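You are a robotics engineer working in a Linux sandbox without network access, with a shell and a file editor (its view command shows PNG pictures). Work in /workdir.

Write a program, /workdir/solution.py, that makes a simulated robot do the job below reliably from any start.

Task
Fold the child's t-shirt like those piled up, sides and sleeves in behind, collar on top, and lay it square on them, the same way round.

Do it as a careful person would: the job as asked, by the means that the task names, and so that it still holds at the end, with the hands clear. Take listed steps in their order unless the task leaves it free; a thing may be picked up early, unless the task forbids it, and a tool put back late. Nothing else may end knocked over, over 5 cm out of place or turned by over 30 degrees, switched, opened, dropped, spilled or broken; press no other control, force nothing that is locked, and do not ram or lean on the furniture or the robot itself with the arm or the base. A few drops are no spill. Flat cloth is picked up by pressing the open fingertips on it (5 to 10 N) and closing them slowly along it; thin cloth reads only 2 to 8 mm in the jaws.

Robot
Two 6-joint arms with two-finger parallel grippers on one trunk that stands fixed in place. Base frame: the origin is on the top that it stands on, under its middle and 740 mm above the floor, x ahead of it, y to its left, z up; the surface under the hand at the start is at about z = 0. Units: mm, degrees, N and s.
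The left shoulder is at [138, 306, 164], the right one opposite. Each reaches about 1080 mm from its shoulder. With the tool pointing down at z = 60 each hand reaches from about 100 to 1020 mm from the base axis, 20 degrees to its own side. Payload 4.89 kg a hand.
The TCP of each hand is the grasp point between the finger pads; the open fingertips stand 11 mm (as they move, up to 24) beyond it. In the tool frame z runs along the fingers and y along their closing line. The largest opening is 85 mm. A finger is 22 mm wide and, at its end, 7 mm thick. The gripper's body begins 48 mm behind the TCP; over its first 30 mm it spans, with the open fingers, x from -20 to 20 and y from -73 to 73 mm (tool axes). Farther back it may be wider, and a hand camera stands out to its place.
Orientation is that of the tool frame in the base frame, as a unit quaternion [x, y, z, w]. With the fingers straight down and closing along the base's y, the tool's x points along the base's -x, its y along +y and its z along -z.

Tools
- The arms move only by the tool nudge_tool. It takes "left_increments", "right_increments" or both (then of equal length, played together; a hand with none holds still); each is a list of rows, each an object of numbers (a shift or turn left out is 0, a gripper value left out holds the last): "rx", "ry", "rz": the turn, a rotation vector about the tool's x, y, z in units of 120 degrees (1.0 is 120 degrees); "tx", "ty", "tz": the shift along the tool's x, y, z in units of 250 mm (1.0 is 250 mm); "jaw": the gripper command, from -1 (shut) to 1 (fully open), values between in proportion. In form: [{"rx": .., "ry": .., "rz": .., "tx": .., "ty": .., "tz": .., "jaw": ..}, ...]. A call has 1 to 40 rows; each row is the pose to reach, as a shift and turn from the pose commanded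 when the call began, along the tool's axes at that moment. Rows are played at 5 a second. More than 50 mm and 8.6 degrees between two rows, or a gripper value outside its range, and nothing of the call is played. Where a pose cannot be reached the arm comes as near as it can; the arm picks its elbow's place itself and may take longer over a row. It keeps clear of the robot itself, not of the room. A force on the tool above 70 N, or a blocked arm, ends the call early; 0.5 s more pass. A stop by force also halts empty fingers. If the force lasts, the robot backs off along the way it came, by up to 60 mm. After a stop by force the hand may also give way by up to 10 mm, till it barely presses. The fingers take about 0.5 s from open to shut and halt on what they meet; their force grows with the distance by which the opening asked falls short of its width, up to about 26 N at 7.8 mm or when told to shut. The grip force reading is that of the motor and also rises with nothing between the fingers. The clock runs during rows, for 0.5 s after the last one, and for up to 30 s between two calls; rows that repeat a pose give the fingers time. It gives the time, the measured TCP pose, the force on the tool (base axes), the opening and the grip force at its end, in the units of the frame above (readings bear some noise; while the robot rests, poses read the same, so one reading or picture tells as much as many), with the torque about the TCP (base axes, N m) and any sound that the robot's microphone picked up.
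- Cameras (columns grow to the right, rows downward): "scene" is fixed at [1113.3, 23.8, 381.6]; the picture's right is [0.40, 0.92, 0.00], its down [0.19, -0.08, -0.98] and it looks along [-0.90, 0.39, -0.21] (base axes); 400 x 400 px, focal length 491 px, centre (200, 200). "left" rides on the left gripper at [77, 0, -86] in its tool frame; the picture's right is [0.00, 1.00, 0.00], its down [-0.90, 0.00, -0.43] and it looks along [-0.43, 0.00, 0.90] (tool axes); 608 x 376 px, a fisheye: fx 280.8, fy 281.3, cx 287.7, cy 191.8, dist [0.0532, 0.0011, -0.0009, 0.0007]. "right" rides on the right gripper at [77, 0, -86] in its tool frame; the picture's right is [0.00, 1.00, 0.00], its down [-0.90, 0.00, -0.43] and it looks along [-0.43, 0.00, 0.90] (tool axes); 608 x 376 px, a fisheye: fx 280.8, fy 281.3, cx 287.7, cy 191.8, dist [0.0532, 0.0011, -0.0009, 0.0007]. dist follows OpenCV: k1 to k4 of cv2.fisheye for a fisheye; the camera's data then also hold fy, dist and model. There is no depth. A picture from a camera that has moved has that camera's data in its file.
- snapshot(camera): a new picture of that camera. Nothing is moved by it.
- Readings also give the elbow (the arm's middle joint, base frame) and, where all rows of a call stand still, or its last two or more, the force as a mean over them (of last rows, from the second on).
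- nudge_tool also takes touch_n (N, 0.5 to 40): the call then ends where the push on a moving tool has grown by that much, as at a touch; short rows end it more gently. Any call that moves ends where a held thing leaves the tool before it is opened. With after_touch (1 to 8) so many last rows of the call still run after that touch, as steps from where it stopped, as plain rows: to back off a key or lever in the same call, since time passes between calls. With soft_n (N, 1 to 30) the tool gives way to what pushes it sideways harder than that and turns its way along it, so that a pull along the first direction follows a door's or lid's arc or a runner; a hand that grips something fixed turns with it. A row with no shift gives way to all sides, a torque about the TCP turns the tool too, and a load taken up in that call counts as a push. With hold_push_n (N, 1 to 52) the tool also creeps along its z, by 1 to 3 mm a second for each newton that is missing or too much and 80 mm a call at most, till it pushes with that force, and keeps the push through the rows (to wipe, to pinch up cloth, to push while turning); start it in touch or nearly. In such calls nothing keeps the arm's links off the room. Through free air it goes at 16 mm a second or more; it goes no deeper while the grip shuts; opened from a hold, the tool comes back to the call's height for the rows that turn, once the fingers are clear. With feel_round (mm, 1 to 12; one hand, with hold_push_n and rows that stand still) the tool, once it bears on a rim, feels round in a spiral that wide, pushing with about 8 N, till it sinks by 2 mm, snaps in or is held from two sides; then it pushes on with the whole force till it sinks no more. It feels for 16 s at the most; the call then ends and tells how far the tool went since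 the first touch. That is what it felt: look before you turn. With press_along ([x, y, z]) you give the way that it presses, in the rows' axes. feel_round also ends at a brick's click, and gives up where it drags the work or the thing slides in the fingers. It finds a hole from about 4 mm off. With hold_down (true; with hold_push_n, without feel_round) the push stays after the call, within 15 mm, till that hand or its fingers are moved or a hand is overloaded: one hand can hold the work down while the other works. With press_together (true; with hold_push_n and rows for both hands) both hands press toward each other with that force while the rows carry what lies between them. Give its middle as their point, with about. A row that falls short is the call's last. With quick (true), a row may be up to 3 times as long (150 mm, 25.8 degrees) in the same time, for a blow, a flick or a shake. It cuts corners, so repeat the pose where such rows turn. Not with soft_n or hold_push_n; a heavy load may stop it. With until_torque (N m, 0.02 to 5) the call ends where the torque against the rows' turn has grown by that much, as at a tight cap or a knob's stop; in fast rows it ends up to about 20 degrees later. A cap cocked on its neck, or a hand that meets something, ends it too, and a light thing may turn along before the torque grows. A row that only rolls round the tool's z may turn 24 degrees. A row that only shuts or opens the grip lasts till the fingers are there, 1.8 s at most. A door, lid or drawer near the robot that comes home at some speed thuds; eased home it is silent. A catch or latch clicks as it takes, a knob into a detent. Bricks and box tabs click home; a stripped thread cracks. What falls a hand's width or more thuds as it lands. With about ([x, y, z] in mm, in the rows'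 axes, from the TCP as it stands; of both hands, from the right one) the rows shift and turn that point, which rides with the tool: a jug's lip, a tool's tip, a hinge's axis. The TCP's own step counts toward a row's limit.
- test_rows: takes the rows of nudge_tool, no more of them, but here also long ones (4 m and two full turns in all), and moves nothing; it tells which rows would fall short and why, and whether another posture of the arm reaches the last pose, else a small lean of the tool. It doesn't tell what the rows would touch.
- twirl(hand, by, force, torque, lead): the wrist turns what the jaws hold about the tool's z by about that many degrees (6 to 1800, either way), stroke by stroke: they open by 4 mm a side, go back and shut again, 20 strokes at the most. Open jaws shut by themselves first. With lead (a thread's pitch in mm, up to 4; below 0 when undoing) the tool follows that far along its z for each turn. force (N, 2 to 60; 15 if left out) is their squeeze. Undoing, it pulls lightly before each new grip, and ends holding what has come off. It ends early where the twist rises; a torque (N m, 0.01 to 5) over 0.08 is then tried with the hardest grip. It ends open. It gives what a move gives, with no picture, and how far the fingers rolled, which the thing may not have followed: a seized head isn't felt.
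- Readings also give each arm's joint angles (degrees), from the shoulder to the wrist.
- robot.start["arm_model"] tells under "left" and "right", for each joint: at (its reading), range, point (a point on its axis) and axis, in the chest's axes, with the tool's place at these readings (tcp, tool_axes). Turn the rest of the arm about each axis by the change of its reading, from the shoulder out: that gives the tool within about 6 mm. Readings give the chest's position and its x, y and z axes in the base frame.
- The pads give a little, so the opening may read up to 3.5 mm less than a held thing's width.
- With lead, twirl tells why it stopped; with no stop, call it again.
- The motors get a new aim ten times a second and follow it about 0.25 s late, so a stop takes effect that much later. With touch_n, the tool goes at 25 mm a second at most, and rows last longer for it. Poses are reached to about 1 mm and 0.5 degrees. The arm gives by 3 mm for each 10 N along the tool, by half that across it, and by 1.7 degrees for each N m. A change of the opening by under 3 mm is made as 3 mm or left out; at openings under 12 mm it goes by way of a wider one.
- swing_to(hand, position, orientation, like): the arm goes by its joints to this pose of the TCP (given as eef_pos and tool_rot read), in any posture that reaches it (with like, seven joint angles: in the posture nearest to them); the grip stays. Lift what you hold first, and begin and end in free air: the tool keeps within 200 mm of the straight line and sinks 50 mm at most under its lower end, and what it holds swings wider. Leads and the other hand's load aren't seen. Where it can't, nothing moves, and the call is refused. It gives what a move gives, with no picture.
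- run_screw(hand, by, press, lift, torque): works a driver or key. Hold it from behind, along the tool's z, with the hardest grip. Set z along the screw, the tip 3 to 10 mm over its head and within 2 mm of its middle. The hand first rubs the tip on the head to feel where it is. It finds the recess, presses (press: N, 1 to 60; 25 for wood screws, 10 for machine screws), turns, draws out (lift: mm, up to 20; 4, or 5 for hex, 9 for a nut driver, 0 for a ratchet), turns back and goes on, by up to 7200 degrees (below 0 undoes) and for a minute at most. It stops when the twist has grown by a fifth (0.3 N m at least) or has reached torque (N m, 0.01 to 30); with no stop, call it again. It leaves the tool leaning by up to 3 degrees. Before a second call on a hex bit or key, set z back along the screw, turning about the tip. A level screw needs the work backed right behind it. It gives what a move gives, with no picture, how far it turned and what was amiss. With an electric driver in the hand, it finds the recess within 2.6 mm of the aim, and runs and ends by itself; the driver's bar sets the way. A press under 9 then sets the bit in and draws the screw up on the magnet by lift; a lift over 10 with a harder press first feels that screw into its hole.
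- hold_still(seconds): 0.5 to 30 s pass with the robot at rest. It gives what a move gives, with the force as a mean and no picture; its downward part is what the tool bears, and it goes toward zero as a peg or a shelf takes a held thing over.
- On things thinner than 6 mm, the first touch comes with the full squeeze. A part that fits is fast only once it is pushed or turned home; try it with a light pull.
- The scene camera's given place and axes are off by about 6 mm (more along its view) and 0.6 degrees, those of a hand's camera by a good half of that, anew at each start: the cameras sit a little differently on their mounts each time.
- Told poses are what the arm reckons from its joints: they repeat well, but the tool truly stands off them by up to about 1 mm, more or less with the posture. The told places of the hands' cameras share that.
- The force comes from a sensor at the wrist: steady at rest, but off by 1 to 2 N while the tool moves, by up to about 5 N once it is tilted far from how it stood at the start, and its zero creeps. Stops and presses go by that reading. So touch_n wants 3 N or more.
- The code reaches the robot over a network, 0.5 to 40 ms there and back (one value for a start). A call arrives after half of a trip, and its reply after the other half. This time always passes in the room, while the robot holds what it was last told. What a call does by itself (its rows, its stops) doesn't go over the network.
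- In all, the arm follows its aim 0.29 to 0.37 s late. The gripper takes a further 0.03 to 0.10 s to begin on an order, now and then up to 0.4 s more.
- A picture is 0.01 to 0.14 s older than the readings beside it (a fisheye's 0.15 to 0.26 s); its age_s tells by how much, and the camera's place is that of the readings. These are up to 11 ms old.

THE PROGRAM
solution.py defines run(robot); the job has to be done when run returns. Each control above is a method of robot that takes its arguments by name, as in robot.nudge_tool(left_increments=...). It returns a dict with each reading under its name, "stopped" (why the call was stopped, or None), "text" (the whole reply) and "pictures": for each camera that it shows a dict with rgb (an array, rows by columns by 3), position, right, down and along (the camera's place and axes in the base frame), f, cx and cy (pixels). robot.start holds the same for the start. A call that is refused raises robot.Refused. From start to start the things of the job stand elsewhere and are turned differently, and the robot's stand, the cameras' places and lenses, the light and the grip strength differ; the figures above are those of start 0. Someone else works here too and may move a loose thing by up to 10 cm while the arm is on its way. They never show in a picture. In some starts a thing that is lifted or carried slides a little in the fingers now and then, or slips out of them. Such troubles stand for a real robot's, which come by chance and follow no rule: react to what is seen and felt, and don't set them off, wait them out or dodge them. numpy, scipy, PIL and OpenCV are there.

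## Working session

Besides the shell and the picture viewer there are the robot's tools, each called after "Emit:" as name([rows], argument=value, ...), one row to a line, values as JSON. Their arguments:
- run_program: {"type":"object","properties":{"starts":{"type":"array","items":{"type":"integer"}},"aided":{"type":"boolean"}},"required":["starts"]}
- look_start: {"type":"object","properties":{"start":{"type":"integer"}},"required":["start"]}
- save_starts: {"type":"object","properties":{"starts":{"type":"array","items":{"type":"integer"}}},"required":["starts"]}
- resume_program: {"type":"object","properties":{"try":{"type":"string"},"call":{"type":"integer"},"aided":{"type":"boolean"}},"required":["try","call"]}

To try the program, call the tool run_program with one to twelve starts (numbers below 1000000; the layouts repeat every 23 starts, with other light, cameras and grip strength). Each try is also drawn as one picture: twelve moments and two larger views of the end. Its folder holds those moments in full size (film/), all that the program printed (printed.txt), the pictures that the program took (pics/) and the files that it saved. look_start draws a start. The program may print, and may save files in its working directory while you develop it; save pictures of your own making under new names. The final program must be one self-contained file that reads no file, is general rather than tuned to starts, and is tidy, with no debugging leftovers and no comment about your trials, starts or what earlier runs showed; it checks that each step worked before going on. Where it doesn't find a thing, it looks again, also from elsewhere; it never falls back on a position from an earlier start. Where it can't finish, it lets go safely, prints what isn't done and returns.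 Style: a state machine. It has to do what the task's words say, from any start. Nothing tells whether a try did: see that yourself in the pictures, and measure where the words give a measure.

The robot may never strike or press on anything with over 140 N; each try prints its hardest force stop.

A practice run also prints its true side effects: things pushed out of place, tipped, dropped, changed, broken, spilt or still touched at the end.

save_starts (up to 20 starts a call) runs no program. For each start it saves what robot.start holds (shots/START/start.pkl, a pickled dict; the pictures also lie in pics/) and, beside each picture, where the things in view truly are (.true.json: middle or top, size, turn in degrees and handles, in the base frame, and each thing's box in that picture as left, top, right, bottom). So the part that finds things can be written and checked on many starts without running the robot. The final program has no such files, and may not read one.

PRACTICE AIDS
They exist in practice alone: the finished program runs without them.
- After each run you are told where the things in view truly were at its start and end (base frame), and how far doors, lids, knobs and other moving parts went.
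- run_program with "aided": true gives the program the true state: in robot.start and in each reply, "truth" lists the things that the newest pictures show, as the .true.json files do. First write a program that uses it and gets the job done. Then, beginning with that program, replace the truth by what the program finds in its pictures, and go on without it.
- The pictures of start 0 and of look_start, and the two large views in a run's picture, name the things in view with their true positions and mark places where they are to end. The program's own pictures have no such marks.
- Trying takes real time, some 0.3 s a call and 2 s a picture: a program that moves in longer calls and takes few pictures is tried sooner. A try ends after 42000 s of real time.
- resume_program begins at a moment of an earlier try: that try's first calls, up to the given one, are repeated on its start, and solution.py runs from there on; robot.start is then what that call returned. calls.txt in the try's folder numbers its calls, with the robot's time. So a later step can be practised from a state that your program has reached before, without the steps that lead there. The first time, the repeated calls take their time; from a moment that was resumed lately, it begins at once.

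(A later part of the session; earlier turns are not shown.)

```bash
cd /workdir; cat src/80_job*
```

```text
# ---------------------------------------------------------------- the job

MOST_MOVES, MOST_STEPS = 50, 240
FLAP = 65.0  # the width of the strip that is tucked in at the hem
PAT_LEVEL = 58.0  # how far below the collar the sides are patted in


class Job:
    """The state machine: each state does one step and returns the next state."""

    def __init__(self, robot):
        self.hands = Hands(robot)
        self.table, self.pile, self.where = [], None, WORK_CENTRE
        self.sight = self.kite = self.tips = self.hem = self.cuffs = self.sheet = self.box = None
        self.face_up, self.tucked, self.halved, self.stacked = False, [], False, False
        self.ends, self.history, self.pats = [], [], 0
        self.failures = collections.Counter()
        self.state, self.missing = self.survey, "the shirt is not folded and on the pile"

    def run(self):
        for _ in range(MOST_STEPS):
            try:
                self.state = self.state()
            except (Setback, ValueError) as setback:
                print("%s: %s" % (self.state.__name__, setback))
                self.failures[self.state.__name__] += 3 if isinstance(setback, NoRoom) else 1
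                self.state = self.recover
            if self.state is None:
                break
        self.hands.put_down()
        with contextlib.suppress(Setback):
            self.hands.travel({hand: parked(hand) for hand in HANDS})
        print("not done: " + self.missing if self.missing else "done: the shirt lies folded on the pile")

    # ------------------------------------------------------------ looking

    def look(self, place, height, attempt=0):
        """A picture from above a place, or from as near as a hand gets; each further attempt is from elsewhere."""
        views, attempt = [], attempt + self.failures[self.state.__name__]
        for nearer, yaw, back in itertools.product((0, 120, 240, 400), (0, -40, 40, -90, 90), (15, 90)):
            spot = place + nearer * unit(WORK_CENTRE - place) - back * towards(yaw)
            for hand in sorted(HANDS, key=lambda h: length(place - SHOULDER[h][:2])):
                goals = {OTHER[hand]: parked(OTHER[hand]), hand: pose(spot, height, yaw, 10 * towards(yaw))}
                if len(views) <= attempt and margins(goals, OPEN).min() > ROOMY:
                    views.append((hand, goals))
        if not views:
            raise Setback("no hand can look at the place")
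        hand, goals = views[-1]
        self.hands.travel(goals, {hand: OPEN})
        return self.hands.picture(hand)

    def follow_pile(self, picture, least_shift):
        """Take the pile's place from a picture if that shows it well; returns whether it does."""
        for frame, match in find_piles(Sight(picture, self.pile.origin, 260, PILE_TOP - 5)):
            shift = length(frame.origin - self.pile.origin)
            if match > 0.7 and shift < 140:
                if shift >= least_shift:
                    self.pile = frame
                return True
        return False

    def shirt_in(self, picture, centre, half, z):
        """What a picture shows of the shirt alone, or None."""
        sight = Sight(picture, centre, half, z)
        box = self.pile.place(mirrored([PILE_SIZE / [2, -2] + [6, -4], PILE_SIZE / 2 + [6, 2]]))
        corners = sight.behind(np.vstack([at_height(box, 0.0), at_height(box, PILE_TOP)]))
        pile = sight.plan.fill(cv2.convexHull(corners.astype(np.float32))[:, 0])
        return sight if sight.keep_largest(~pile & (table_margin(self.table, sight.plan.points) > -60)) else None

    def see_shirt(self):
        """Look until the whole shirt is in view from nearly straight above; failing that, take the fullest view."""
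        attempt, partial = 0, []
        for _ in range(7):
            picture = self.look(self.where, 480, attempt)
            self.follow_pile(picture, 15)
            sight = self.shirt_in(picture, self.where, 420, 14.0 if self.halved else 5.0)
            if sight:
                rim = sight.plan.outline(sight.cloth)
                centre = (rim.min(0) + rim.max(0)) / 2
                shift, self.where = length(centre - self.where), centre
                if shift < 110 and np.mean(~sight.shows(rim)) <= 0.01 + 0.03 * attempt:
                    return sight
                partial.append(sight)
            if not sight or shift < 50:
                attempt += 1
        return max(partial, key=lambda sight: sight.cloth.sum(), default=None)

    def survey(self):
        """Find the table's edges, the pile and the shirt."""
        hands, pictures = self.hands, []
        if hands.reading is hands.robot.start:
            widths = {h: hands.width(h) for h in HANDS}
            pictures += [Picture(hands.reading["pictures"][h], h, hands.aim, widths) for h in HANDS]
        for place, yaw in (((330, 230), 0), ((400, 280), 45), ((450, 200), -30)):
            hands.travel({h: pose(np.multiply(place, [1, SIDE[h]]), 520, yaw * SIDE[h], 8 * towards(yaw * SIDE[h]))
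                          for h in HANDS}, dict.fromkeys(HANDS, OPEN))
            pictures += [hands.picture(h) for h in HANDS]
            piles = [pile for p in pictures for pile in find_piles(Sight(p, (450, 0), 800, PILE_TOP - 5))
                     if self.pile is None or length(pile[0].origin - self.pile.origin) < 140]
            if piles:
                self.pile = max(piles, key=lambda pile: pile[1])[0]
            if self.pile:
                self.table = self.table or find_table(
                    pictures, np.array([SHOULDER[h][:2] for h in HANDS] + [self.pile.origin]))
                sights = [s for s in (self.shirt_in(p, (450, 0), 800, 30.0) for p in pictures[-2:]) if s]
                if sights:
                    self.where = max(sights, key=lambda s: s.cloth.sum()).points().mean(0)
                    return self.examine
        if self.history and not self.failures["lift_off"]:
            return self.lift_off
        self.missing = "the shirt was not found" if self.pile else "the pile was not found"
        return None

    def examine(self):
        """Look at the shirt and choose the most advanced step that it is ready for."""
        if self.stacked:
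            return self.check
        if len(self.history) >= MOST_MOVES or self.failures["draw_out"] > 15:
            return None
        self.sight = self.see_shirt()
        if self.sight is None:
            return self.survey
        self.kite = next(iter(self.sight.kites()), None)
        for step in itertools.chain(self.folding_steps(), self.spreading_steps()):
            if self.failures[step.__name__] < 3 and self.history[-2:] != [step.__name__] * 2:
                return step
        return self.draw_out

    def folding_steps(self):
        """The folding steps that the shirt in view is ready for, best first."""
        if self.kite and self.halved:
            self.box = Box(self.sight, self.kite)
            if self.box.is_folded():
                yield from (self.stack, self.turn_packet)
        elif self.kite:
            sheet = self.sheet = Sheet(self.sight, self.kite, self.tucked)
            if sheet.is_smooth() and (sheet.sleeves_out or self.tucked or self.history[-2:] == ["spread_by_hem"] * 2):
                if sheet.loose:
                    yield self.tuck_again
                if max(sheet.excess.values()) < 32:
                    yield self.tuck_side if len(self.tucked) < 2 else self.fold_in_half

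    def spreading_steps(self):
        """The ways to spread the shirt in view out further, best first; any folds in it are given up."""
        sight, kite, self.tucked, self.halved = self.sight, self.kite, [], False
        self.tips = find_tips(sight)
        self.hem = find_hem(sight, self.tips, kite)
        collar_fallen_over = self.hem and self.hem.own(sight.points())[:, 1].max() < 345
        glimpse = kite or next(iter(sight.kites(50)), None)
        if self.hem and glimpse:
            self.face_up = abs(wrap(glimpse.collar - self.hem.collar)) < 90
        elif not collar_fallen_over:
            self.face_up = bool(kite)
        frame = self.hem or (kite and Frame(kite.place(-SHIRT_KITE), kite.collar))
        self.cuffs = frame and find_cuffs(sight, frame)
        if self.hem and self.face_up:
            laid_by_hem = self.history[-1:] in (["spread_by_hem"], ["unroll_hem"])
            rolled = laid_by_hem and kite and 14 < SHIRT_KITE[1] - self.hem.own(kite.origin)[1] < 55
            yield self.unroll_hem if rolled else self.spread_by_hem
        if self.cuffs:
            yield self.spread_by_cuffs
        if self.hem:
            yield self.spread_by_hem
        if len(self.ends) == 1:
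            yield self.spread_by_ends
        if len(self.ends) == 2:
            yield self.spread_by_corner

    # ------------------------------------------------------------ taking hold and laying down

    def ground(self):
        return Ground(self.table, self.pile)

    def can_pinch(self, grip):
        """Whether both fingertips would stand on the table, clear of the pile."""
        fingers = grip.place + np.outer([0, PINCH_WIDTH], grip.outward)
        return pile_margin(self.pile, fingers).min() > 14 and table_margin(self.table, fingers).min() > -5

    def grip_at(self, tip, bite=TIP_BITE):
        """A pinch that takes a tip, turned aside or farther in where the pile or the table's edge is near; or None."""
        grips = (Grip(tip.place - (bite + deeper) * tip.outward, turned(tip.outward, turn))
                 for deeper in (0, 12, 24, 36) for turn in (0, -35, 35))
        return next(filter(self.can_pinch, grips), None)

    def choose(self, *kinds, sequel=None, tries=8, good=-math.inf):
        """The best possible move; each further kind of move is considered only while no good one is found."""
        found = []
        for moves in kinds:
            if not any(move.merit > good for move in found):
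                moves = [move for move in moves if all(self.can_pinch(carry.grip) for carry in move.carries.values())]
                with contextlib.suppress(NoRoom):
                    found.append(best_move(moves, self.hands.can_follow, sequel, tries))
        if not found:
            raise NoRoom("the arms have no room for the move")
        return max(found, key=lambda move: move.merit)

    def has_moved(self, hand, place):
        """Whether the shirt's outline round a place differs from what was seen before."""
        near = Sight(self.hands.picture(hand), place, 180, self.sight.z)
        rim = self.sight.plan.outline(self.sight.cloth)
        rim = rim[(length(rim - place) < 80) & near.shows(rim) & (pile_margin(self.pile, rim) > 40)]
        return len(rim) > 10 and np.percentile(abs(near.depth_at(rim)), 70) > 20

    def take(self, move, height=-1.0, least=THINNEST):
        """Pinch the cloth for a move, if it still lies as it was seen; a repeated attempt presses harder."""
        self.hands.hover(move.carries)
        hand, carry = next(iter(move.carries.items()))
        if self.has_moved(hand, carry.grip.place):
            self.ends = []
            raise Setback("the shirt is no longer where it was seen")
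        self.hands.pinch(move.carries, height - 0.7 * min(self.failures[self.state.__name__], 3))
        self.hands.check_grips(move.carries, least)
        self.ends = []
        self.history.append(self.state.__name__)

    def lay(self, move, first, shift, middle):
        """Go through the last key poses of a move and let go; the cloth's middle is so far from the hands."""
        self.where = move.frame.place((0, middle))
        self.hands.way_back = {hand: carry.keys[-2] for hand, carry in move.carries.items()}
        self.hands.follow(move.carries, first, shift=shift)
        self.hands.let_go(move.carries)
        self.failures.clear()

    # ------------------------------------------------------------ spreading the shirt out

    def lay_in_line(self, move):
        """Lift the shirt by one hand and lay it down stretched out."""
        self.face_up, self.tucked, self.halved, self.stacked = False, [], False, False
        self.hands.follow(move.carries, 1, -1)
        self.lay(move, -1, 40, 190)
        self.ends = [carry.keys[-1, :2] for carry in move.carries.values()]
        return self.examine

    def draw_out(self):
        """Take a corner in one hand and lay the shirt down in a line from it."""
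        middle = self.sight.plan.place(np.unravel_index(self.sight.depth.argmax(), self.sight.depth.shape))
        grips = [*map(self.grip_at, self.tips), Grip(middle, (0, 1))]
        grips = [grip for grip in grips if grip and self.can_pinch(grip)]
        if not grips:
            raise NoRoom("the shirt lies where it cannot be pinched")
        move = self.choose(drawing_out(self.ground(), grips[self.failures["draw_out"] // 2 % len(grips)]))
        self.take(move)
        return self.lay_in_line(move)

    def spread(self, tips, drape, flips, sequel=None, bite=TIP_BITE):
        """Take two tips, draw the cloth taut between them in the air and lay it down as a sheet."""
        ground, grips, body = self.ground(), [self.grip_at(tip, bite) for tip in tips], self.sight.points().mean(0)
        if None in grips:
            raise NoRoom("a corner lies where it cannot be pinched")
        kinds = [spreading(ground, grips, body, drape, flips, cramped)
                 for cramped in (False, True)[:1 + (drape.span > CRAMPED_SPAN)]]
        move = self.choose(*kinds, sequel=sequel, good=-15)
        self.take(move)
        self.hands.follow(move.carries, 1, -2)
        self.hands.draw_taut(move.carries)
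        self.lay(move, -2, 35, 0.45 * drape.hang)
        self.ends = [carry.keys[-1, :2] for carry in move.carries.values()]
        self.face_up ^= move.flip
        return self.examine

    def spread_by_ends(self):
        """Take the end that the shirt was drawn out by, and the end farthest from it."""
        held = farthest_tip(self.sight, self.ends[0], 80, unit(self.ends[0] - self.sight.points().mean(0)))
        if held is None or not self.tips:
            return self.draw_out
        far = max(self.tips, key=lambda tip: length(tip.place - held.place) - 5 * tip.flaw)
        span = max(length(far.place - held.place) - 20, 400)
        shape = [(-span / 2 - 10, -20), (span / 2 + 10, -20), (150, 220), (90, 265), (-120, 190)]
        drape = Drape(span, 25, 260, shape, [(10 - span / 2, 10), (105, 220)])
        return self.spread([held, far], drape, {False: 0, True: 0})

    def spread_by_corner(self):
        """Take a corner that has come to lie open, and the farther of the ends that were held last."""
        first, second = self.ends
        free = [tip for tip in self.tips if abs(left_of(unit(second - first)) @ (tip.place - first)) > 110]
        if not free:
            return self.draw_out
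        if length(free[0].place - first) < length(free[0].place - second):
            first, second = second, first
        held = farthest_tip(self.sight, first, 80, unit(first - second))
        if held is None:
            return self.draw_out
        self.cuffs = [held, free[0]]
        return self.spread_by_cuffs()

    def spread_by_cuffs(self):
        """Take both sleeves and let the body fall open below them; turn it over unless its front is up."""
        span = length(self.cuffs[0].place - self.cuffs[1].place)
        shape = mirrored([(50, -60), (span / 2 + 10, -15), (span / 2 - 30, 50), (140, 70), (145, 265)])
        drape = Drape(span, 30, 300, shape, mirrored([(120, 225)]))
        sequel = functools.partial(hem_trouble, self.ground())
        return self.spread(self.cuffs, drape, {not self.face_up: 0, self.face_up: -40}, sequel)

    def spread_by_hem(self):
        """Take both corners of the hem and lay the shirt out flat, where the arms have room to fold it."""
        bite = TIP_BITE if self.face_up else TURNOVER_BITE
        tips = []
        for side in (-1, 1):
            way = self.hem.place(unit([side, -1])) - self.hem.origin
            tips.append(farthest_tip(self.sight, self.hem.place(side * HEM_CORNER), 70, way))
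            tips[-1].outward = way
        drape = hem_drape(length(tips[0].place - tips[1].place) + 28 - 1.4 * bite, 0.7 * bite)
        return self.spread(tips, drape, {not self.face_up: 0}, folding_trouble, bite)

    def unroll_hem(self):
        """Brush open a hem that has come to lie rolled back."""
        self.history.append("unroll_hem")
        self.hands.push(best_move(unrolling(self.hem), self.hands.can_follow).carries)
        return self.examine

    # ------------------------------------------------------------ folding

    def tuck(self, side):
        """Fold a side and its sleeve in behind, so that the print and the collar come into the middle."""
        sheet = self.sheet
        if side in self.tucked:
            hem_line, from_kite = FOLD_LINE - 7, FOLD_LINE - 9
        else:
            hem_line = np.clip(sheet.hem[side] - FLAP, 72, 83)
            from_kite = np.clip((FOLD_LINE + sheet.chest[-side]) / 2 - 2, 77, 86) if self.tucked else FOLD_LINE + 1
        move = self.choose(tucking(sheet.frame, side, (hem_line, from_kite + side * sheet.kite[0])))
        self.take(move, least=2.2)
        self.hands.follow(move.carries, 1, 2, shift=30)
        self.lay(move, 2, 25, 190)
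        return self.examine

    def tuck_side(self):
        """Tuck in a side that is still open."""
        side = -self.tucked[0] if self.tucked else 1
        state = self.tuck(side)
        self.tucked.append(side)
        return state

    def tuck_again(self):
        """Tuck in a side once more that has come out too wide."""
        return self.tuck(self.sheet.loose[0])

    def lift_packet(self, move, height):
        self.take(move, height, 4.0)
        self.hands.follow(move.carries, 1, -1, shift=35)

    def make_ready(self, packet, height):
        """Lay a packet on the table where the arms have room to take it to the pile."""
        def sequel(fold):
            return trouble(stacking(Packet(fold, packet.width, packet.size), self.pile))

        kinds = [readying(self.ground(), packet, self.pile, wider) for wider in (0, packet.inset - 18)]
        move = self.choose(*kinds, sequel=sequel, tries=5)
        self.lift_packet(move, height)
        self.halved = True
        self.lay(move, -1, 25, packet.size / 2)
        return self.examine

    def fold_in_half(self):
        """Lift the strip by its waist and lay it down with the hem half below."""
        strip = Box(self.sight, self.kite)
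        line = strip.length - (SHIRT[:, 1].max() - WAIST_LINE)
        fold = Frame(strip.frame.place((0, line)), strip.frame.collar)
        return self.make_ready(Packet(fold, strip.width, strip.length - line, RIDGE, STRIP_INSET), 1.0)

    def packet(self):
        return Packet(self.box.frame, self.box.base, self.box.length)

    def turn_packet(self):
        """Move the folded shirt to a handier place, if the arms cannot take it to the pile from where it is."""
        return self.make_ready(self.packet(), 2.0)

    def stack(self):
        """Measure the pile from above and lay the folded shirt on it."""
        if not any(self.follow_pile(self.look(self.pile.origin, 330, attempt), 0) for attempt in range(3)):
            raise Setback("the pile is not in view")
        packet = self.packet()
        move = self.choose(stacking(packet, self.pile))
        self.lift_packet(move, 2.0)
        self.stacked, self.pats = True, 0
        self.lay(move, -1, 25, packet.size / 2)
        return self.check

    def check(self):
        """Make sure that the shirt lies square on the pile; pat it no more than needed, as that raises ridges."""
        for attempt in range(3):
            self.sight = Sight(self.look(self.pile.origin, 330, attempt), self.pile.origin, 260, PILE_TOP + 16)
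            for kite in self.sight.kites() if self.sight.keep_largest() else []:
                self.box = Box(self.sight, kite)
                square = self.box.is_square_on(self.pile)
                self.missing = None if square else self.missing
                if self.box.is_flared(30 if square and self.pats else 14) and self.pats < 3:
                    return self.pat_square
                if square:
                    return None
        self.missing = "the shirt does not lie neatly folded on the pile"
        return self.lift_off if len(self.history) < MOST_MOVES - 10 else None

    def pat_square(self):
        """Push the shoulders in, which spread while the packet hung; they spring back part of the way."""
        self.missing, self.pats = "the shirt is not squared up on the pile", self.pats + 1
        level = self.pile.own(self.box.frame.place((0, self.box.length - PAT_LEVEL)))[1]
        width = max(min(self.box.base, 172) - 14 - 7 * self.pats, 132)
        self.hands.push(best_move(patting(self.pile, level, width), self.hands.can_follow).carries)
        return self.check

    # ------------------------------------------------------------ after a setback

    def lift_off(self):
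        """Take the shirt off the pile to begin again."""
        self.stacked = self.stacked and self.failures["lift_off"] < 2
        ground, grips = self.ground(), [Grip(self.pile.origin, towards(self.pile.collar + turn)) for turn in (0, 90)]
        move = best_move([move for grip in grips for move in drawing_out(ground, grip)], self.hands.can_follow)
        self.take(move, PILE_TOP)
        return self.lay_in_line(move)

    def recover(self):
        """Put down whatever the hands still hold, without dropping it."""
        hands = self.hands
        if self.failures["recover"] > 1:
            hands.put_down()
        holding = [h for h in HANDS if hands.holds(h) and hands.aim[h][2] > 90][:1]
        hands.release([h for h in HANDS if h not in holding and (hands.shut[h] or hands.aim[h][2] < 90)])
        hands.make_room()
        if not holding:
            return self.examine
        hand = holding[0]
        hands.travel({OTHER[hand]: parked(OTHER[hand]), hand: raised(hands.aim[hand], max(hands.aim[hand][2], 400))})
        hands.travel({hand: pose(WORK_CENTRE, 450)})
        move = best_move(drawing_out(self.ground(), Grip(WORK_CENTRE, (0, 1)), holding), hands.can_follow)
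        move.carries[hand].keys[1, 2] = 450
        return self.lay_in_line(move)


def run(robot):
    Job(robot).run()
```

```bash
cd /workdir; cat src/60_plan*
```

```text
# ---------------------------------------------------------------- planning moves with cloth in the hands

WORK_CENTRE = np.array([370.0, 0.0])
PINCH_WIDTH, RIDGE = 45.0, 22.0  # the opening at which a pinch begins, and the height of the ridge that it raises
STROKE, PACKET_STROKE = 40.0, 25.0  # how far the fingers stroke that ridge flat as they leave
TIP_BITE, TURNOVER_BITE, FOLD_BITE, HEM_MARGIN = 38.0, 32.0, 34.0, 27.0  # how far pinches lie inside an edge
STRIP_INSET, PACKET_INSET = 38.0, 28.0  # how far they lie from the sides of the tucked and of the folded shirt
CRAMPED_SPAN = 290.0  # how far apart the hands end where there is little room
HOPELESS = -300.0  # the merit below which a move is not made


class Grip:
    """A pinch: one fingertip stays at the place while the other sweeps the cloth in from outward."""

    def __init__(self, place, outward):
        self.place, self.outward = np.array(place, float), unit(outward)


class Carry:
    """What one hand does: its grip, the stations (place, height, turn) from there on, and its way off the cloth."""

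    opening, steepest = PINCH_WIDTH, 30.0

    def __init__(self, grip, stations, leave, stroke=STROKE):
        self.grip, self.leave, self.stroke = grip, unit(leave), stroke
        yaw = wrap(heading(grip.outward) - 90, 180)
        self.keys = np.array([pose(place, z, yaw + turn) for place, z, turn in [(grip.place, 0, 0), *stations]])
        own = np.eye(len(self.keys))
        self.blend = np.vstack([own[[0, 0]], between(own), own[[-1, -1]]])

    def swept(self, keys):
        """Poses all along the way, from above the grip to above the place where the hand leaves."""
        poses = self.blend @ keys
        poses[:2, :2] += self.opening / 2 * self.grip.outward
        poses[-2:, :2] += self.stroke * self.leave
        poses[[0, -1], 2] += TRAVEL_HEIGHT, 50
        return poses

    def allowed(self, changes):
        """Changes of yaw and lean at the key poses, less what would spoil the pinch."""
        across = at_height(left_of(self.grip.outward), 0.0)[[2, 0, 1]]
        return np.vstack([(changes[0] @ across) * across, changes[1:]])


class Push(Carry):
    """A way of shut fingers through stations (place, height), flat side first; the hand may lean any way."""

    opening, steepest = 0.0, 62.0

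    def __init__(self, stations):
        (start, z), (second, _) = stations[:2]
        super().__init__(Grip(start, left_of(second - start)), [(*station, 0) for station in stations[1:]], start, 0.0)
        self.keys[0, 2] = z

    def allowed(self, changes):
        return np.tile(changes.mean(0), (len(changes), 1))


def between(keys, count=4):
    at = np.linspace(0, len(keys) - 1, count * (len(keys) - 1) + 1)
    return np.column_stack([np.interp(at, range(len(keys)), column) for column in np.transpose(keys)])


def crowding(left, right):
    """How far two arms, each given as (spheres, margins), are from having ample room at each pose."""
    return sum(np.maximum(ROOMY - margin, 0) ** 2 for margin in (left[1], right[1], gap(left[0], right[0])))


def ways_round(carries):
    """The upright key poses for the ways round that the wrists may take the grips, with their crowding."""
    options = {h: [(None, own_room(h, parked(h)[None]))] for h in HANDS}
    for hand, carry in carries.items():
        turned_keys = [carry.keys + [0, 0, 0, turn, 0, 0] for turn in (0, -180, 180)]
        options[hand] = [(keys, own_room(hand, carry.swept(keys))) for keys in turned_keys]
    ways = []
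    for (left_keys, left), (right_keys, right) in itertools.product(*options.values()):
        keys = {h: k for h, k in zip(HANDS, (left_keys, right_keys)) if h in carries}
        twist = sum(abs(k[:, 3]).max() for k in keys.values())
        ways.append((math.sqrt(crowding(left, right).max()) + 0.01 * twist, keys))
    return sorted(ways, key=lambda way: way[0])


def lean_clear(carries, keys):
    """Lean and turn the hands at their key poses till the arms have room; returns the keys and the merit lost."""
    def leant(x):
        return {h: keys[h] + np.pad(carries[h].allowed(changes), ((0, 0), (3, 0)))
                for h, changes in zip(keys, x.reshape(len(keys), -1, 3))}

    def cost(x):
        arms, nudged = {h: own_room(h, parked(h)[None]) for h in HANDS}, {}
        for hand, path in leant(x).items():
            poses = carries[hand].swept(path)
            arms[hand], *nudged[hand] = (own_room(hand, poses + 0.2 * step) for step in (0, *np.eye(6)[3:]))
        crowded, slopes = crowding(*arms.values()), []
        for hand, carry in carries.items():
            change = [crowding(*{**arms, hand: arm}.values()) - crowded for arm in nudged[hand]]
            slopes.append(carry.allowed(carry.blend.T @ np.transpose(change) / 0.2))
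        return crowded.sum() + (weights * x * x).sum(), np.ravel(slopes) + 2 * weights * x

    weights = np.ravel([np.outer([0.08] + [0.01] * (len(k) - 2) + [0.02], [5, 1, 1]) for k in keys.values()])
    result = optimize.minimize(cost, 0 * weights, jac=True, method="L-BFGS-B", options=dict(maxfun=80, ftol=3e-4))
    paths = leant(result.x)
    margin = margins({h: carries[h].swept(paths[h]) if h in carries else parked(h) for h in HANDS}).min()
    leans = np.array([length(path[:, 4:]) for path in paths.values()])
    pinch_lean, lean = leans[:, 0].max(), leans.max()
    if margin < TIGHT or pinch_lean > min(carry.steepest for carry in carries.values()):
        return paths, math.inf
    twist = max(abs(paths[h] - keys[h])[:, 3].max() for h in keys)
    return paths, 0.6 * (pinch_lean + twist) + 0.3 * lean + 2 * max(ROOMY - 4 - margin, 0)


class Move:
    """Carries by hand, with the frame that the cloth is laid down in and the merit of doing it that way."""

    def __init__(self, merit, carries, frame, flip=False):
        self.merit, self.carries, self.frame, self.flip = merit, carries, frame, flip


def best_move(moves, possible=None, sequel=None, tries=8):
    """The possible move that keeps most of its merit once the arms' room, now and for its sequel, is counted."""
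    options, foreseen = [(move.merit, move, None) for move in moves], collections.Counter()
    best, tried = (HOPELESS, None, None), 0
    while options and tried < (tries if best[1] else 3 * tries):
        options.sort(key=lambda option: option[0] - foreseen[option[1].frame.collar])
        hope, move, keys = options.pop()
        if hope - foreseen[move.frame.collar] < best[0] + 4:
            break
        if keys is None:
            ways = ways_round(move.carries)[:3]
            options += [(hope - 0.25 * crowded, move, way) for crowded, way in ways if crowded < ways[0][0] + 25]
            continue
        tried += 1
        keys, loss = lean_clear(move.carries, keys)
        if sequel and move.merit - loss > best[0]:
            later = sequel(move.frame)
            loss, foreseen[move.frame.collar] = loss + later, 0.6 * later
        if move.merit - loss > best[0]:
            if not possible or possible({h: carry.swept(keys[h]) for h, carry in move.carries.items()}):
                best = move.merit - loss, move, keys
    merit, move, keys = best
    if move is None:
        raise NoRoom("the arms have no room for the move")
    move.merit = merit
    for hand, carry in move.carries.items():
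        carry.keys = keys[hand]
    return move


def trouble(moves, sequel=None, most=150.0):
    """How much merit the best of some later moves would lose."""
    try:
        return np.clip(-best_move(moves, sequel=sequel, tries=3).merit, 0, most)
    except NoRoom:
        return most


def either_way(first, second, frame, merit=0.0):
    """Both ways of sharing two carries between the hands, the one with uncrossed arms first."""
    if first.grip.place[1] < second.grip.place[1]:
        first, second = second, first
    return [Move(merit, dict(left=first, right=second), frame),
            Move(merit, dict(left=copy.copy(second), right=copy.copy(first)), frame)]


def shortlist(merits, frames, each=5):
    """The numbers of the best few frames for each direction, not too close to each other."""
    chosen = []
    for collar in np.unique(frames[:, 2]):
        numbers = np.nonzero((frames[:, 2] == collar) & (merits > merits.max() - 120))[0]
        for _ in range(each):
            if len(numbers):
                chosen.append(numbers[np.argmax(merits[numbers])])
                numbers = numbers[length(frames[numbers, :2] - frames[chosen[-1], :2]) > 45]
    return chosen


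class Ground:
    """How much room there is at each place of the table to lay cloth down."""

    def __init__(self, table, pile):
        self.plan = Plan(WORK_CENTRE, 900, 10.0)
        points = self.plan.points
        shoulders = [length(points - SHOULDER[hand][:2]) for hand in HANDS]
        self.off_pile = pile_margin(pile, points) - 15
        self.off_robot = np.minimum(np.minimum(*shoulders) - 85, length(np.maximum(points, [0, -math.inf])) - 60)
        self.usable = np.minimum.reduce([self.off_pile, self.off_robot, table_margin(table, points),
                                         900 - np.maximum(*shoulders), points[..., 0] + 30])
        self.handy = np.minimum(self.usable - 45, np.minimum(*shoulders) - 250)

    def places(self, outline, reach, start, corners):
        """The better frames, with merits, for laying an outline down so that some corners can be taken next.

        The hands are so far to each side and come from y = start.
        """
        rim = resample(outline, 40)
        body = np.vstack([rim, *(rim.mean(0) + part * (rim[::2] - rim.mean(0)) for part in (0.35, 0.7))])
        grips = np.array([(-reach, -15), (reach, -15), (-reach, 40), (reach, 40)])
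        trail = along([(-60, start - 40), (60, start - 40)], 40)
        swept = along([(-reach, 0), (-reach, start), (reach, start), (reach, 0)], 40)
        origins = np.stack(np.mgrid[80:700:20, -460:461:20], -1).reshape(-1, 2).astype(float)
        merits, frames = [], []
        for collar in range(0, 360, 15):
            def room(field, points, enough=0):
                return np.minimum(self.plan.sample(field, origins[:, None] + turned(points, collar - 90), -300), enough)

            under = room(self.usable, body, 50)
            merits.append(under.min(1) + 8 * np.minimum(under, 0).mean(1)
                          + 2 * room(self.usable, grips).min(1) + 0.5 * room(self.off_pile, trail).min(1)
                          + 4 * room(self.off_robot, swept).min(1) + room(self.handy, corners).sum(1)
                          - 0.1 * length(origins + turned(rim.mean(0), collar - 90) - WORK_CENTRE))
            frames.append(np.column_stack([origins, np.full(len(origins), collar)]))
        merits, frames = np.concatenate(merits), np.concatenate(frames)
        better = merits > min(merits.max() - 45, 0)
        return merits[better], frames[better]


def drawing_out(ground, grip, hands=HANDS):
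    """Moves in which one hand lifts the shirt clear of the table and lays it down in a line."""
    hang = 440.0
    shape = mirrored([(30, -40), (80, 130), (80, 300), (40, 400)])
    merits, frames = ground.places(shape, 10, hang + 40, [(0, 0), (-20, 365), (50, 365)])
    merits = merits - 25 * abs(np.cos(np.radians(frames[:, 2])))
    for number in shortlist(merits, frames):
        frame = Frame(frames[number, :2], frames[number, 2])
        leave = -towards(frame.collar)
        turn = float(wrap(heading(leave) - heading(grip.outward)))
        stations = [(grip.place, 300, 0), (frame.place((0, hang)), hang + 30, turn), (frame.origin, 10, turn)]
        for hand in sorted(hands, key=lambda h: length(grip.place - SHOULDER[h][:2])):
            yield Move(merits[number] - 0.03 * abs(turn), {hand: Carry(grip, stations, leave)}, frame)


def two_handed(merits, frames, across, turns):
    """Ratings for turning a pair of grips by these angles, as (rating, number, index of the left hand's grip)."""
    for left in (0, 1):
        before, after = (towards(heading(across) + turn + 180 * (1 - left))[..., 1] for turn in (0, turns))
        rating = merits - 0.05 * abs(turns) - 200 * (np.maximum(-0.2 - after, 0) + max(-0.5 - before, 0))
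        yield from ((rating[number], number, left) for number in shortlist(rating, frames))


# How the shirt is held by two tips: how far apart the hands go, by how much less at the end, how far it hangs below
# them, and, with the first tip toward -x, the outline that it comes to lie in and the corners to be taken next.
Drape = collections.namedtuple("Drape", "span slack hang shape corners")


def spreading(ground, grips, body, drape, flips, cramped):
    """Moves in which both hands lift the shirt, hold it so far apart and lay it down as a sheet.

    flips gives the merit of turning it over (True) and of not doing so (False), where these are allowed.
    A cramped move drags the sheet less far and ends with the hands nearer to each other.
    """
    span, hang, shape, corners = drape.span, drape.hang, np.array(drape.shape), np.array(drape.corners)
    middle, across = (grips[0].place + grips[1].place) / 2, grips[1].place - grips[0].place
    if left_of(across) @ (body - middle) < 0:
        grips, across, shape, corners = grips[::-1], -across, shape * [-1, 1], corners * [-1, 1]
    drag, last_span = (60, min(CRAMPED_SPAN, span - drape.slack)) if cramped else (110, span - drape.slack)
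    shape = np.clip(shape, [-180, -math.inf], [180, math.inf]) if cramped else shape

    def carry(grip, side, frame, mirror, turn):
        start, top = (frame.place(mirror * [side * apart / 2, hang + drag]) for apart in (length(across), span))
        halfway = (middle + frame.place((0, hang + drag))) / 2 + side * turned(across, turn / 2) / 2
        stations = [(grip.place, 130, 0), (halfway, 0.5 * hang + 120, turn / 2), (start, hang + 45, turn),
                    (top, hang + 25, turn), (frame.place(mirror * [side * last_span / 2, 0]), 8, turn)]
        leave = turned(mirror * turned(grip.outward, -heading(across)), frame.collar - 90)
        return Carry(grip, stations, leave, 10 if cramped else STROKE)

    for flip, bonus in flips.items():
        mirror = np.array([-1 if flip else 1, 1])
        merits, frames = ground.places(shape * mirror, last_span / 2 - 10, hang + drag, corners * mirror)
        turns = wrap(frames[:, 2] - 90 + 180 * flip - heading(across))
        for rating, number, left in two_handed(merits, frames, across, turns):
            frame = Frame(frames[number, :2], frames[number, 2])
            pair = [carry(grip, side, frame, mirror, turns[number]) for grip, side in zip(grips, (-1, 1))]
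            yield Move(rating + bonus - 40 * cramped, dict(left=pair[left], right=pair[1 - left]), frame, flip)


def tucking(shirt, side, lines=(FOLD_LINE, FOLD_LINE)):
    """Moves in which both hands pinch up a fold line, lift it till the sleeve hangs, and lay it on the flap.

    The line lies so far from the shirt's middle at the hem and at the shoulder.
    """
    outward, pair = shirt.place((side, 0)) - shirt.origin, []
    for x, y, taut in ((lines[0] - RIDGE, 16, -1), (lines[1] - RIDGE, 336, 1)):
        top, end = (shirt.place((side * (x + shift), y + taut)) for shift in (-126, 2))
        pair.append(Carry(Grip(shirt.place((side * x, y)), outward), [(top, 140, 0), (end, 9, 0)], outward))
    return either_way(*pair, shirt)


class Packet:
    """A shirt that is folded in half, or will be once it is lifted by pinches so far from its fold and its sides."""

    def __init__(self, fold, width, size, bite=FOLD_BITE, inset=PACKET_INSET):
        self.fold, self.width, self.size, self.bite, self.inset = fold, width, size, bite, inset

    def carries(self, target, floor, wider=0.0, stroke=STROKE):
        """The two carries that lay the packet down on a floor with its fold at the target's origin."""
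        fold, hang, turn = self.fold, self.size - self.bite, float(wrap(target.collar - self.fold.collar))
        middle = (fold.place((0, self.size)) + target.place((0, self.size + 30))) / 2
        for side in (-1, 1):
            x = side * (self.width / 2 - self.inset + wider)
            stations = [(fold.place((x, self.bite + 0.9 * hang)), hang + 25, 0),
                        (middle + turned((x, 0), fold.collar - 90 + turn / 2), floor + hang + 30, turn / 2),
                        (target.place((x + side, self.size + 30)), floor + hang + 15, turn),
                        (target.place((x + side, self.bite - 5)), floor + 15, turn)]
            grip = Grip(fold.place((x, self.bite)), -towards(fold.collar))
            yield Carry(grip, stations, -towards(target.collar), stroke)


def stacking(packet, pile):
    """Moves in which both hands lay the packet on the pile; short of room they stand wider and stroke less."""
    target = Frame(pile.place((0, -packet.size / 2 + 5)), pile.collar)
    return [move for merit, wider, stroke in ((0, 0, PACKET_STROKE), (-6, 10, PACKET_STROKE), (-10, 10, 8))
            for move in either_way(*packet.carries(target, PILE_TOP, wider, stroke), target, merit)]


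def patting(pile, level, width):
    """Moves in which both hands push the sides of what lies on the pile in to a width, at a level along the pile."""
    way = (130, width / 2 + 11, 130)
    pair = [Push([(pile.place((side * x, level)), PILE_TOP + 3) for x in way]) for side in (-1, 1)]
    return either_way(*pair, pile)


def unrolling(hem):
    """Moves in which both hands sweep up and outward over a hem that is rolled back, so that it falls open."""
    way = ((62, 5), (36, 5), (14, 19), (-30, 19))
    return [move for x in (80, 105) for move in
            either_way(*(Push([(hem.place((side * x, y)), z) for y, z in way]) for side in (-1, 1)), hem, -0.3 * x)]


def readying(ground, packet, pile, wider):
    """Moves in which both hands lay the packet on the table, turned about like the pile."""
    shape = mirrored([(packet.width / 2 + 15, -35), (packet.width / 2 + 25, packet.size + 15)])
    merits, frames = ground.places(shape, packet.width / 2, packet.size + 80, mirrored([(45, FOLD_BITE)]))
    merits -= 0.15 * abs(wrap(frames[:, 2] - pile.collar)) + 0.02 * length(frames[:, :2] - packet.fold.origin)
    turns = wrap(frames[:, 2] - packet.fold.collar)
    for rating, number, left in two_handed(merits, frames, towards(packet.fold.collar - 90), turns):
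        frame = Frame(frames[number, :2], frames[number, 2])
        pair = list(packet.carries(frame, 0.0, wider))
        yield Move(rating, dict(left=pair[left], right=pair[1 - left]), frame)


def hem_drape(span, margin):
    """How the shirt hangs from grips that lie so far inside the corners of its hem."""
    return Drape(span, 0, SHIRT[:, 1].max() - margin, SHIRT - [0, margin], mirrored([(60, 310)]))


def folding_trouble(frame):
    """How cramped the arms would be in folding a shirt that is laid down by its hem in this frame."""
    shirt = Frame(frame.place((0, -HEM_MARGIN)), frame.collar)
    waist = Frame(shirt.place((0, WAIST_LINE)), shirt.collar)
    strip = Packet(waist, 2 * FOLD_LINE, PILE_SIZE[1], RIDGE, STRIP_INSET)
    halving = either_way(*strip.carries(waist, 0.0), waist)
    return 0.7 * sum(trouble(moves) for moves in (tucking(shirt, -1), tucking(shirt, 1), halving))


def hem_trouble(ground, frame):
    """How cramped the arms would be in going on with a shirt that is laid down by its cuffs in this frame."""
    x = HEM_CORNER[0] - HEM_MARGIN
    grips = [Grip(frame.place((side * x, 235)), frame.place((side, 1)) - frame.origin) for side in (-1, 1)]
    moves = spreading(ground, grips, frame.origin, hem_drape(2 * x + 25, HEM_MARGIN), {False: 0}, False)
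    return 0.5 * trouble(moves, folding_trouble, -HOPELESS)
```

```bash
cd /workdir; cat src/50_shirt* src/70_hands*
```

```text
# ---------------------------------------------------------------- the shirt

# The shirt lying flat, from the middle of its hem: its outline, the place of its print and the lines to fold it on.
SHIRT_HALF = [(140, 0), (140, 224), (177, 221), (214, 295), (112, 343), (55, 367), (45, 380), (1, 370)]
SHIRT = mirrored(SHIRT_HALF)
SHIRT_KITE = np.array([0.0, 280.0])
HEM_CORNER, CUFF_CORNER = np.array(SHIRT_HALF[0], float), np.array(SHIRT_HALF[3], float)
FOLD_LINE, WAIST_LINE = 81.0, 174.0
TUCKED_HALF = [(FOLD_LINE, 0), (FOLD_LINE, 352), *SHIRT_HALF[5:]]


def along(corners, step=6.0):
    """Evenly spaced points along an open line."""
    corners = np.array(corners, float)
    return np.vstack([np.linspace(a, b, max(int(length(b - a) / step), 1), endpoint=False)
                      for a, b in zip(corners, corners[1:])])


class Tip:
    """A place where the cloth's outline sticks out, the way out of the cloth, and how unlike a sewn corner it is."""

    def __init__(self, sight, place, flaw=0.0):
        cloth = sight.points()
        self.place, self.flaw = np.array(place, float), flaw
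        self.outward = unit(self.place - cloth[length(cloth - self.place) < 45].mean(0))


def find_tips(sight):
    """The convex corners of the cloth's outline, those with straight edges at a right angle first."""
    rim = ndimage.gaussian_filter1d(resample(sight.plan.outline(sight.cloth), 2), 0.8, axis=0, mode="wrap")
    before, after = np.roll(rim, 12, 0) - rim, np.roll(rim, -12, 0) - rim
    sharpness = (unit(before) * unit(after)).sum(-1)
    sharpness[sight.depth_at(rim + 0.3 * (before + after)) < 0] = -1
    peaks = (sharpness > -0.7) & (sharpness == ndimage.maximum_filter1d(sharpness, 21, mode="wrap"))
    tips = []
    for peak in np.nonzero(peaks)[0]:
        edges = [rim[(peak + way * np.arange(4, 28)) % len(rim)] for way in (-1, 1)]
        fits = [np.linalg.svd(edge - edge.mean(0))[1:] for edge in edges]
        crooked = sum(spread[1] for spread, _ in fits) / 5
        tips.append(Tip(sight, rim[peak], crooked + 4 * abs(fits[0][1][0] @ fits[1][1][0])))
    return sorted(tips, key=lambda tip: tip.flaw)


def farthest_tip(sight, near, radius, way):
    """The part of the cloth round a place that lies farthest along a way, or None."""
    cloth = sight.points()
    cloth = cloth[length(cloth - near) < radius]
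    if len(cloth) == 0:
        return None
    reach = cloth @ way
    return Tip(sight, cloth[reach > reach.max() - 3].mean(0))


def find_hem(sight, tips, kite):
    """The shirt's frame, if its hem and the lower ends of its sides lie open; else None."""
    edges = [along([(side * HEM_CORNER[0], 0), (side * HEM_CORNER[0], 130)]) for side in (-1, 1)]
    edges.append(along([-HEM_CORNER, HEM_CORNER]))
    rim, inside = np.vstack(edges), along([(-100, 40), (-100, 140), (100, 140), (100, 40)], 20)
    found = []
    for first, second in itertools.permutations(tips, 2):
        guess = Frame((first.place + second.place) / 2, heading(second.place - first.place) + 90)
        if 210 < length(second.place - first.place) < 310 and np.median(abs(sight.depth_at(guess.place(rim)))) < 18:
            frame, match = sight.settle(rim, guess)
            least = min(np.mean(abs(sight.depth_at(frame.place(edge))) < 15) for edge in edges)
            agrees = kite is None or length(frame.own(kite.origin) - SHIRT_KITE) < 70
            cornered = np.all(sight.depth_at(frame.place([-HEM_CORNER, HEM_CORNER])) > -35)
            if least > 0.65 and agrees and cornered and np.all(sight.depth_at(frame.place(inside)) > 0):
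                found.append((match, frame))
    return max(found, key=lambda f: f[0])[1] if found else None


def find_cuffs(sight, frame):
    """The outer corners of both sleeves, if they stick out about where a shirt in this frame has them; else None."""
    cuffs = []
    for side in (-1, 1):
        way = unit(frame.place((side, 0.45)) - frame.origin)
        tip = farthest_tip(sight, frame.place(CUFF_CORNER * [side, 1]), 80, way)
        if tip is None or side * frame.own(tip.place)[0] < 165 or sight.depth_at(tip.place + 20 * way) > -12:
            return None
        cuffs.append(tip)
    return cuffs


class Sheet:
    """A face-up shirt with some sides (-1, 1) folded in, and how far its outline is from a smooth one's.

    lack and excess tell how far the cloth stays inside that outline and goes beyond it; hem and chest how far
    each side reaches from the middle of the hem and from the print.
    """

    def __init__(self, sight, kite, tucked):
        right, left = (np.array(TUCKED_HALF if side in tucked else SHIRT_HALF, float) for side in (1, -1))
        outline = np.vstack([right, left[::-1] * [-1, 1]])
        rim = resample(outline, 6)
        body = rim[(abs(rim[:, 0]) < 100) | (rim[:, 1] < 190)]
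        chest, _ = sight.settle(body - SHIRT_KITE, kite, (-6, 6))
        self.frame = Frame(chest.place(-SHIRT_KITE), chest.collar)
        self.kite = chest.own(kite.origin)
        self.lack = np.percentile(-sight.depth_at(self.frame.place(body)), 95)
        beyond = -sight.plan.depth(sight.plan.fill(self.frame.place(outline)))[sight.cloth]
        across, level = self.frame.own(sight.points()).T
        self.hem = {side: (side * across[abs(level - 25) < 15]).max(initial=0) for side in (-1, 1)}
        self.excess = {side: beyond[side * across > 0].max(initial=0) for side in (-1, 1)}
        self.sleeves_out = all(sight.depth_at(self.frame.place((side * 155, 265))) > 0
                               for side in (-1, 1) if side not in tucked)
        chest = across[abs(level - SHIRT_KITE[1]) < 15] - self.kite[0]
        self.chest = {side: (side * chest).max(initial=0) for side in tucked}
        self.loose = [side for side in tucked if self.excess[side] > 19 or self.chest[side] > 99]
        self.stray = max([0] + [self.excess[side] for side in (-1, 1) if side not in tucked])

    def is_smooth(self):
        """Whether it fills its outline and has the print in its place; a tucked shirt has more leeway."""
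        leeway = 7 if self.chest else 0
        return self.lack < 11 + leeway and self.stray < 25 and length(self.kite) < 18 + leeway


class Box:
    """A folded shirt measured by its outline: the frame at the middle of its lower edge, its width and length.

    base is the width at the lower edge and flare how much wider it gets; lack and excess are as for a Sheet.
    """

    def __init__(self, sight, kite):
        rim = resample(sight.plan.outline(sight.cloth), 3)
        normals = heading(np.roll(rim, 3, 0) - np.roll(rim, -3, 0))
        chest = kite
        for window in (45, 25, 12):
            off = wrap(normals - chest.collar, 90)
            straight = (abs(off) < window) & (chest.own(rim)[:, 1] < 45)
            chest = Frame(kite.origin, chest.collar + off[straight].sum() / max(straight.sum(), 1))
        levels = chest.own(sight.points())
        bottom, top = levels[:, 1].min(), levels[:, 1].max()
        rows = [row for row in (levels[abs(levels[:, 1] - y) < 3, 0] for y in np.linspace(bottom + 25, top - 50, 9))]
        left, right = (np.median([end(row) for row in rows]) for end in (np.min, np.max))
        columns = [levels[abs(levels[:, 0] - x) < 3, 1] for x in np.linspace(left, right, 9)[1:-1]]
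        bottom = np.median([column.min() for column in columns])
        self.frame = Frame(chest.place(((left + right) / 2, bottom)), chest.collar)
        self.width, self.base, self.length = right - left + 2, np.ptp(rows[0]) + 2, top - bottom + 2
        self.rim, self.kite = rim, self.frame.own(kite.origin)
        own = self.frame.own(rim)
        self.flare = np.ptp(own[:, 0]) + 2 - self.base
        beyond = np.maximum(abs(own[:, 0]) - self.width / 2, -own[:, 1])
        self.excess = beyond.max()
        self.lack = np.percentile(-beyond[own[:, 1] < self.length - 55], 90)

    def is_folded(self, off_centre=17):
        """Whether it has about the pile's size, the collar at its upper edge's middle and no loose flap."""
        above_kite = self.length - self.kite[1] - (SHIRT[:, 1].max() - SHIRT_KITE[1])
        return (145 < self.base < 195 and self.width < 203 and 182 < self.length < 222
                and abs(self.kite[0]) < off_centre and -8 < above_kite < 27 and self.excess < 22 and self.lack < 16)

    def is_flared(self, allowed):
        """Whether its shoulders are wider than they should be, though not too wide to be patted in."""
        return min(allowed, PILE_SIZE[0] + 16 - self.base) < self.flare < 70

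    def is_square_on(self, pile):
        """Whether it is neatly folded and lies the same way round as the pile, edge on edge."""
        own = pile.own(self.rim)
        beyond = np.array([-own.min(0), own.max(0)]) - PILE_SIZE / 2
        return (self.is_folded(22) and self.excess < 13 and self.lack < 14 and -22 < beyond.min() and beyond.max() < 20
                and abs(wrap(self.frame.collar - pile.collar)) < 8)
# ---------------------------------------------------------------- handling cloth

def opening_rows(key, outward, widths, heights):
    """Poses that keep the inner fingertip where the shut tips of a key pose are while the jaws change."""
    edge, closing, fingers = orientation(key).as_matrix().T
    closing = closing * np.sign(closing[:2] @ outward)
    return np.array([key + np.r_[fingers * (FINGERTIP - finger_reach(width)) + closing * width / 2
                                 + [0, 0, height + 11 * abs(edge[2])], 0, 0, 0]
                     for width, height in zip(widths, heights)])


class Hands(Arms):
    """The ways in which the hands take cloth, carry it and let it go."""

    def picture(self, hand):
        data = self.robot.snapshot(camera=hand)["pictures"][hand]
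        return Picture(data, hand, {h: self.measured(h) for h in HANDS}, {h: self.width(h) for h in HANDS})

    def hover(self, carries):
        """Bring the hands above their grips, and park a hand that has none."""
        goals = {h: parked(h) for h in HANDS}
        for hand, carry in carries.items():
            goals[hand] = opening_rows(carry.keys[0], carry.grip.outward, [carry.opening], [0])[0]
            goals[hand][2] = TRAVEL_HEIGHT
        self.travel(goals, {hand: carry.opening for hand, carry in carries.items()})

    def pinch(self, carries, height):
        """Press the open fingertips on the cloth at this height, draw them shut along it and lift a little."""
        widths = PINCH_WIDTH * np.array([1, 1, 1, 1, 1, 1, 0.75, 0.5, 0.25, 0, 0, 0, 0, 0])
        heights = height + np.array([88, 48, 18, 5, 0.2, 0, 0, 0, 0, 0, 0.1, 0.2, 0.3, 12])
        rows = {h: opening_rows(c.keys[0], c.grip.outward, widths, heights) for h, c in carries.items()}
        stopped = self.play(rows, dict.fromkeys(carries, widths))
        if stopped:
            raise Setback(stopped)

    def check_grips(self, hands, least=THINNEST):
        for hand in hands:
            if not self.holds(hand, least):
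                raise Setback("the %s hand holds too little cloth" % hand)

    def follow(self, carries, first, last=None, shift=ROW_SHIFT):
        """Carry the cloth through some of the key poses."""
        self.move({h: carry.keys[first:last] for h, carry in carries.items()}, shift=shift)
        self.check_grips(carries)

    def draw_taut(self, carries):
        """Move the hands apart till the cloth pulls, and keep them a little nearer than that from there on."""
        left, right = (carries[hand].keys for hand in HANDS)
        if self.move({hand: carry.keys[-2:-1] for hand, carry in carries.items()}, shift=10, touch_n=3):
            across = left[-2:, :2] - right[-2:, :2]
            spare = np.maximum(length(across) - length(self.aim["left"][:2] - self.aim["right"][:2]) + 8, 0)
            left[-2:, :2] -= unit(across) * spare[:, None] / 2
            right[-2:, :2] += unit(across) * spare[:, None] / 2
        self.check_grips(carries)

    def let_go(self, carries):
        """Open, and stroke the pinched ridge flat on the way out."""
        rows = {}
        for hand, carry in carries.items():
            low = opening_rows(self.aim[hand], carry.leave, [10, 20, 30, 30], [0, 0, 0, 0.2])
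            sweep = [low[-1] + np.r_[carry.leave * carry.stroke * part, up, 0, 0, 0]
                     for part, up in ((0.35, 1), (0.7, 3), (0.95, 20), (1, 50))]
            rows[hand] = np.vstack([low, sweep])
        stopped = self.play(rows, dict.fromkeys(carries, [30] * 8))
        if stopped:
            raise Setback(stopped)

    def push(self, pushes):
        """Come down with shut fingers, go slowly through the key poses with their lowest edge, and rise again."""
        self.hover(pushes)
        keys = {}
        for hand, push in pushes.items():
            edge = abs(orientation(push.keys[0]).as_matrix()[2, :2]) @ [11, 7]
            keys[hand] = push.keys + [0, 0, edge, 0, 0, 0]
        down = {h: k[0] + np.outer([88, 44, 12, 0], [0, 0, 1, 0, 0, 0]) for h, k in keys.items()}
        up = {h: k[-1] + np.outer([25, 60], [0, 0, 1, 0, 0, 0]) for h, k in keys.items()}
        along_cloth = rows_through({h: [k[0], *k] for h, k in keys.items()}, 12)
        stopped = self.play({h: np.vstack([down[h], along_cloth[h], up[h]]) for h in keys})
        if stopped:
            raise Setback(stopped)

    def release(self, hands):
        """Open these hands where they are and draw them up."""
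        if hands:
            self.play({h: self.aim[h] + np.outer([1, 2, 3, 25, 50], [0, 0, 1, 0, 0, 0]) for h in hands},
                      dict.fromkeys(hands, PINCH_WIDTH))

    def put_down(self):
        """Lower whatever the hands hold and let it go."""
        holding = [h for h in HANDS if self.holds(h)]
        if holding:
            self.play(rows_through({h: [self.aim[h], raised(self.aim[h], min(self.aim[h][2], PILE_TOP + 30))]
                                    for h in holding}))
        self.release([h for h in HANDS if self.shut[h]])
```

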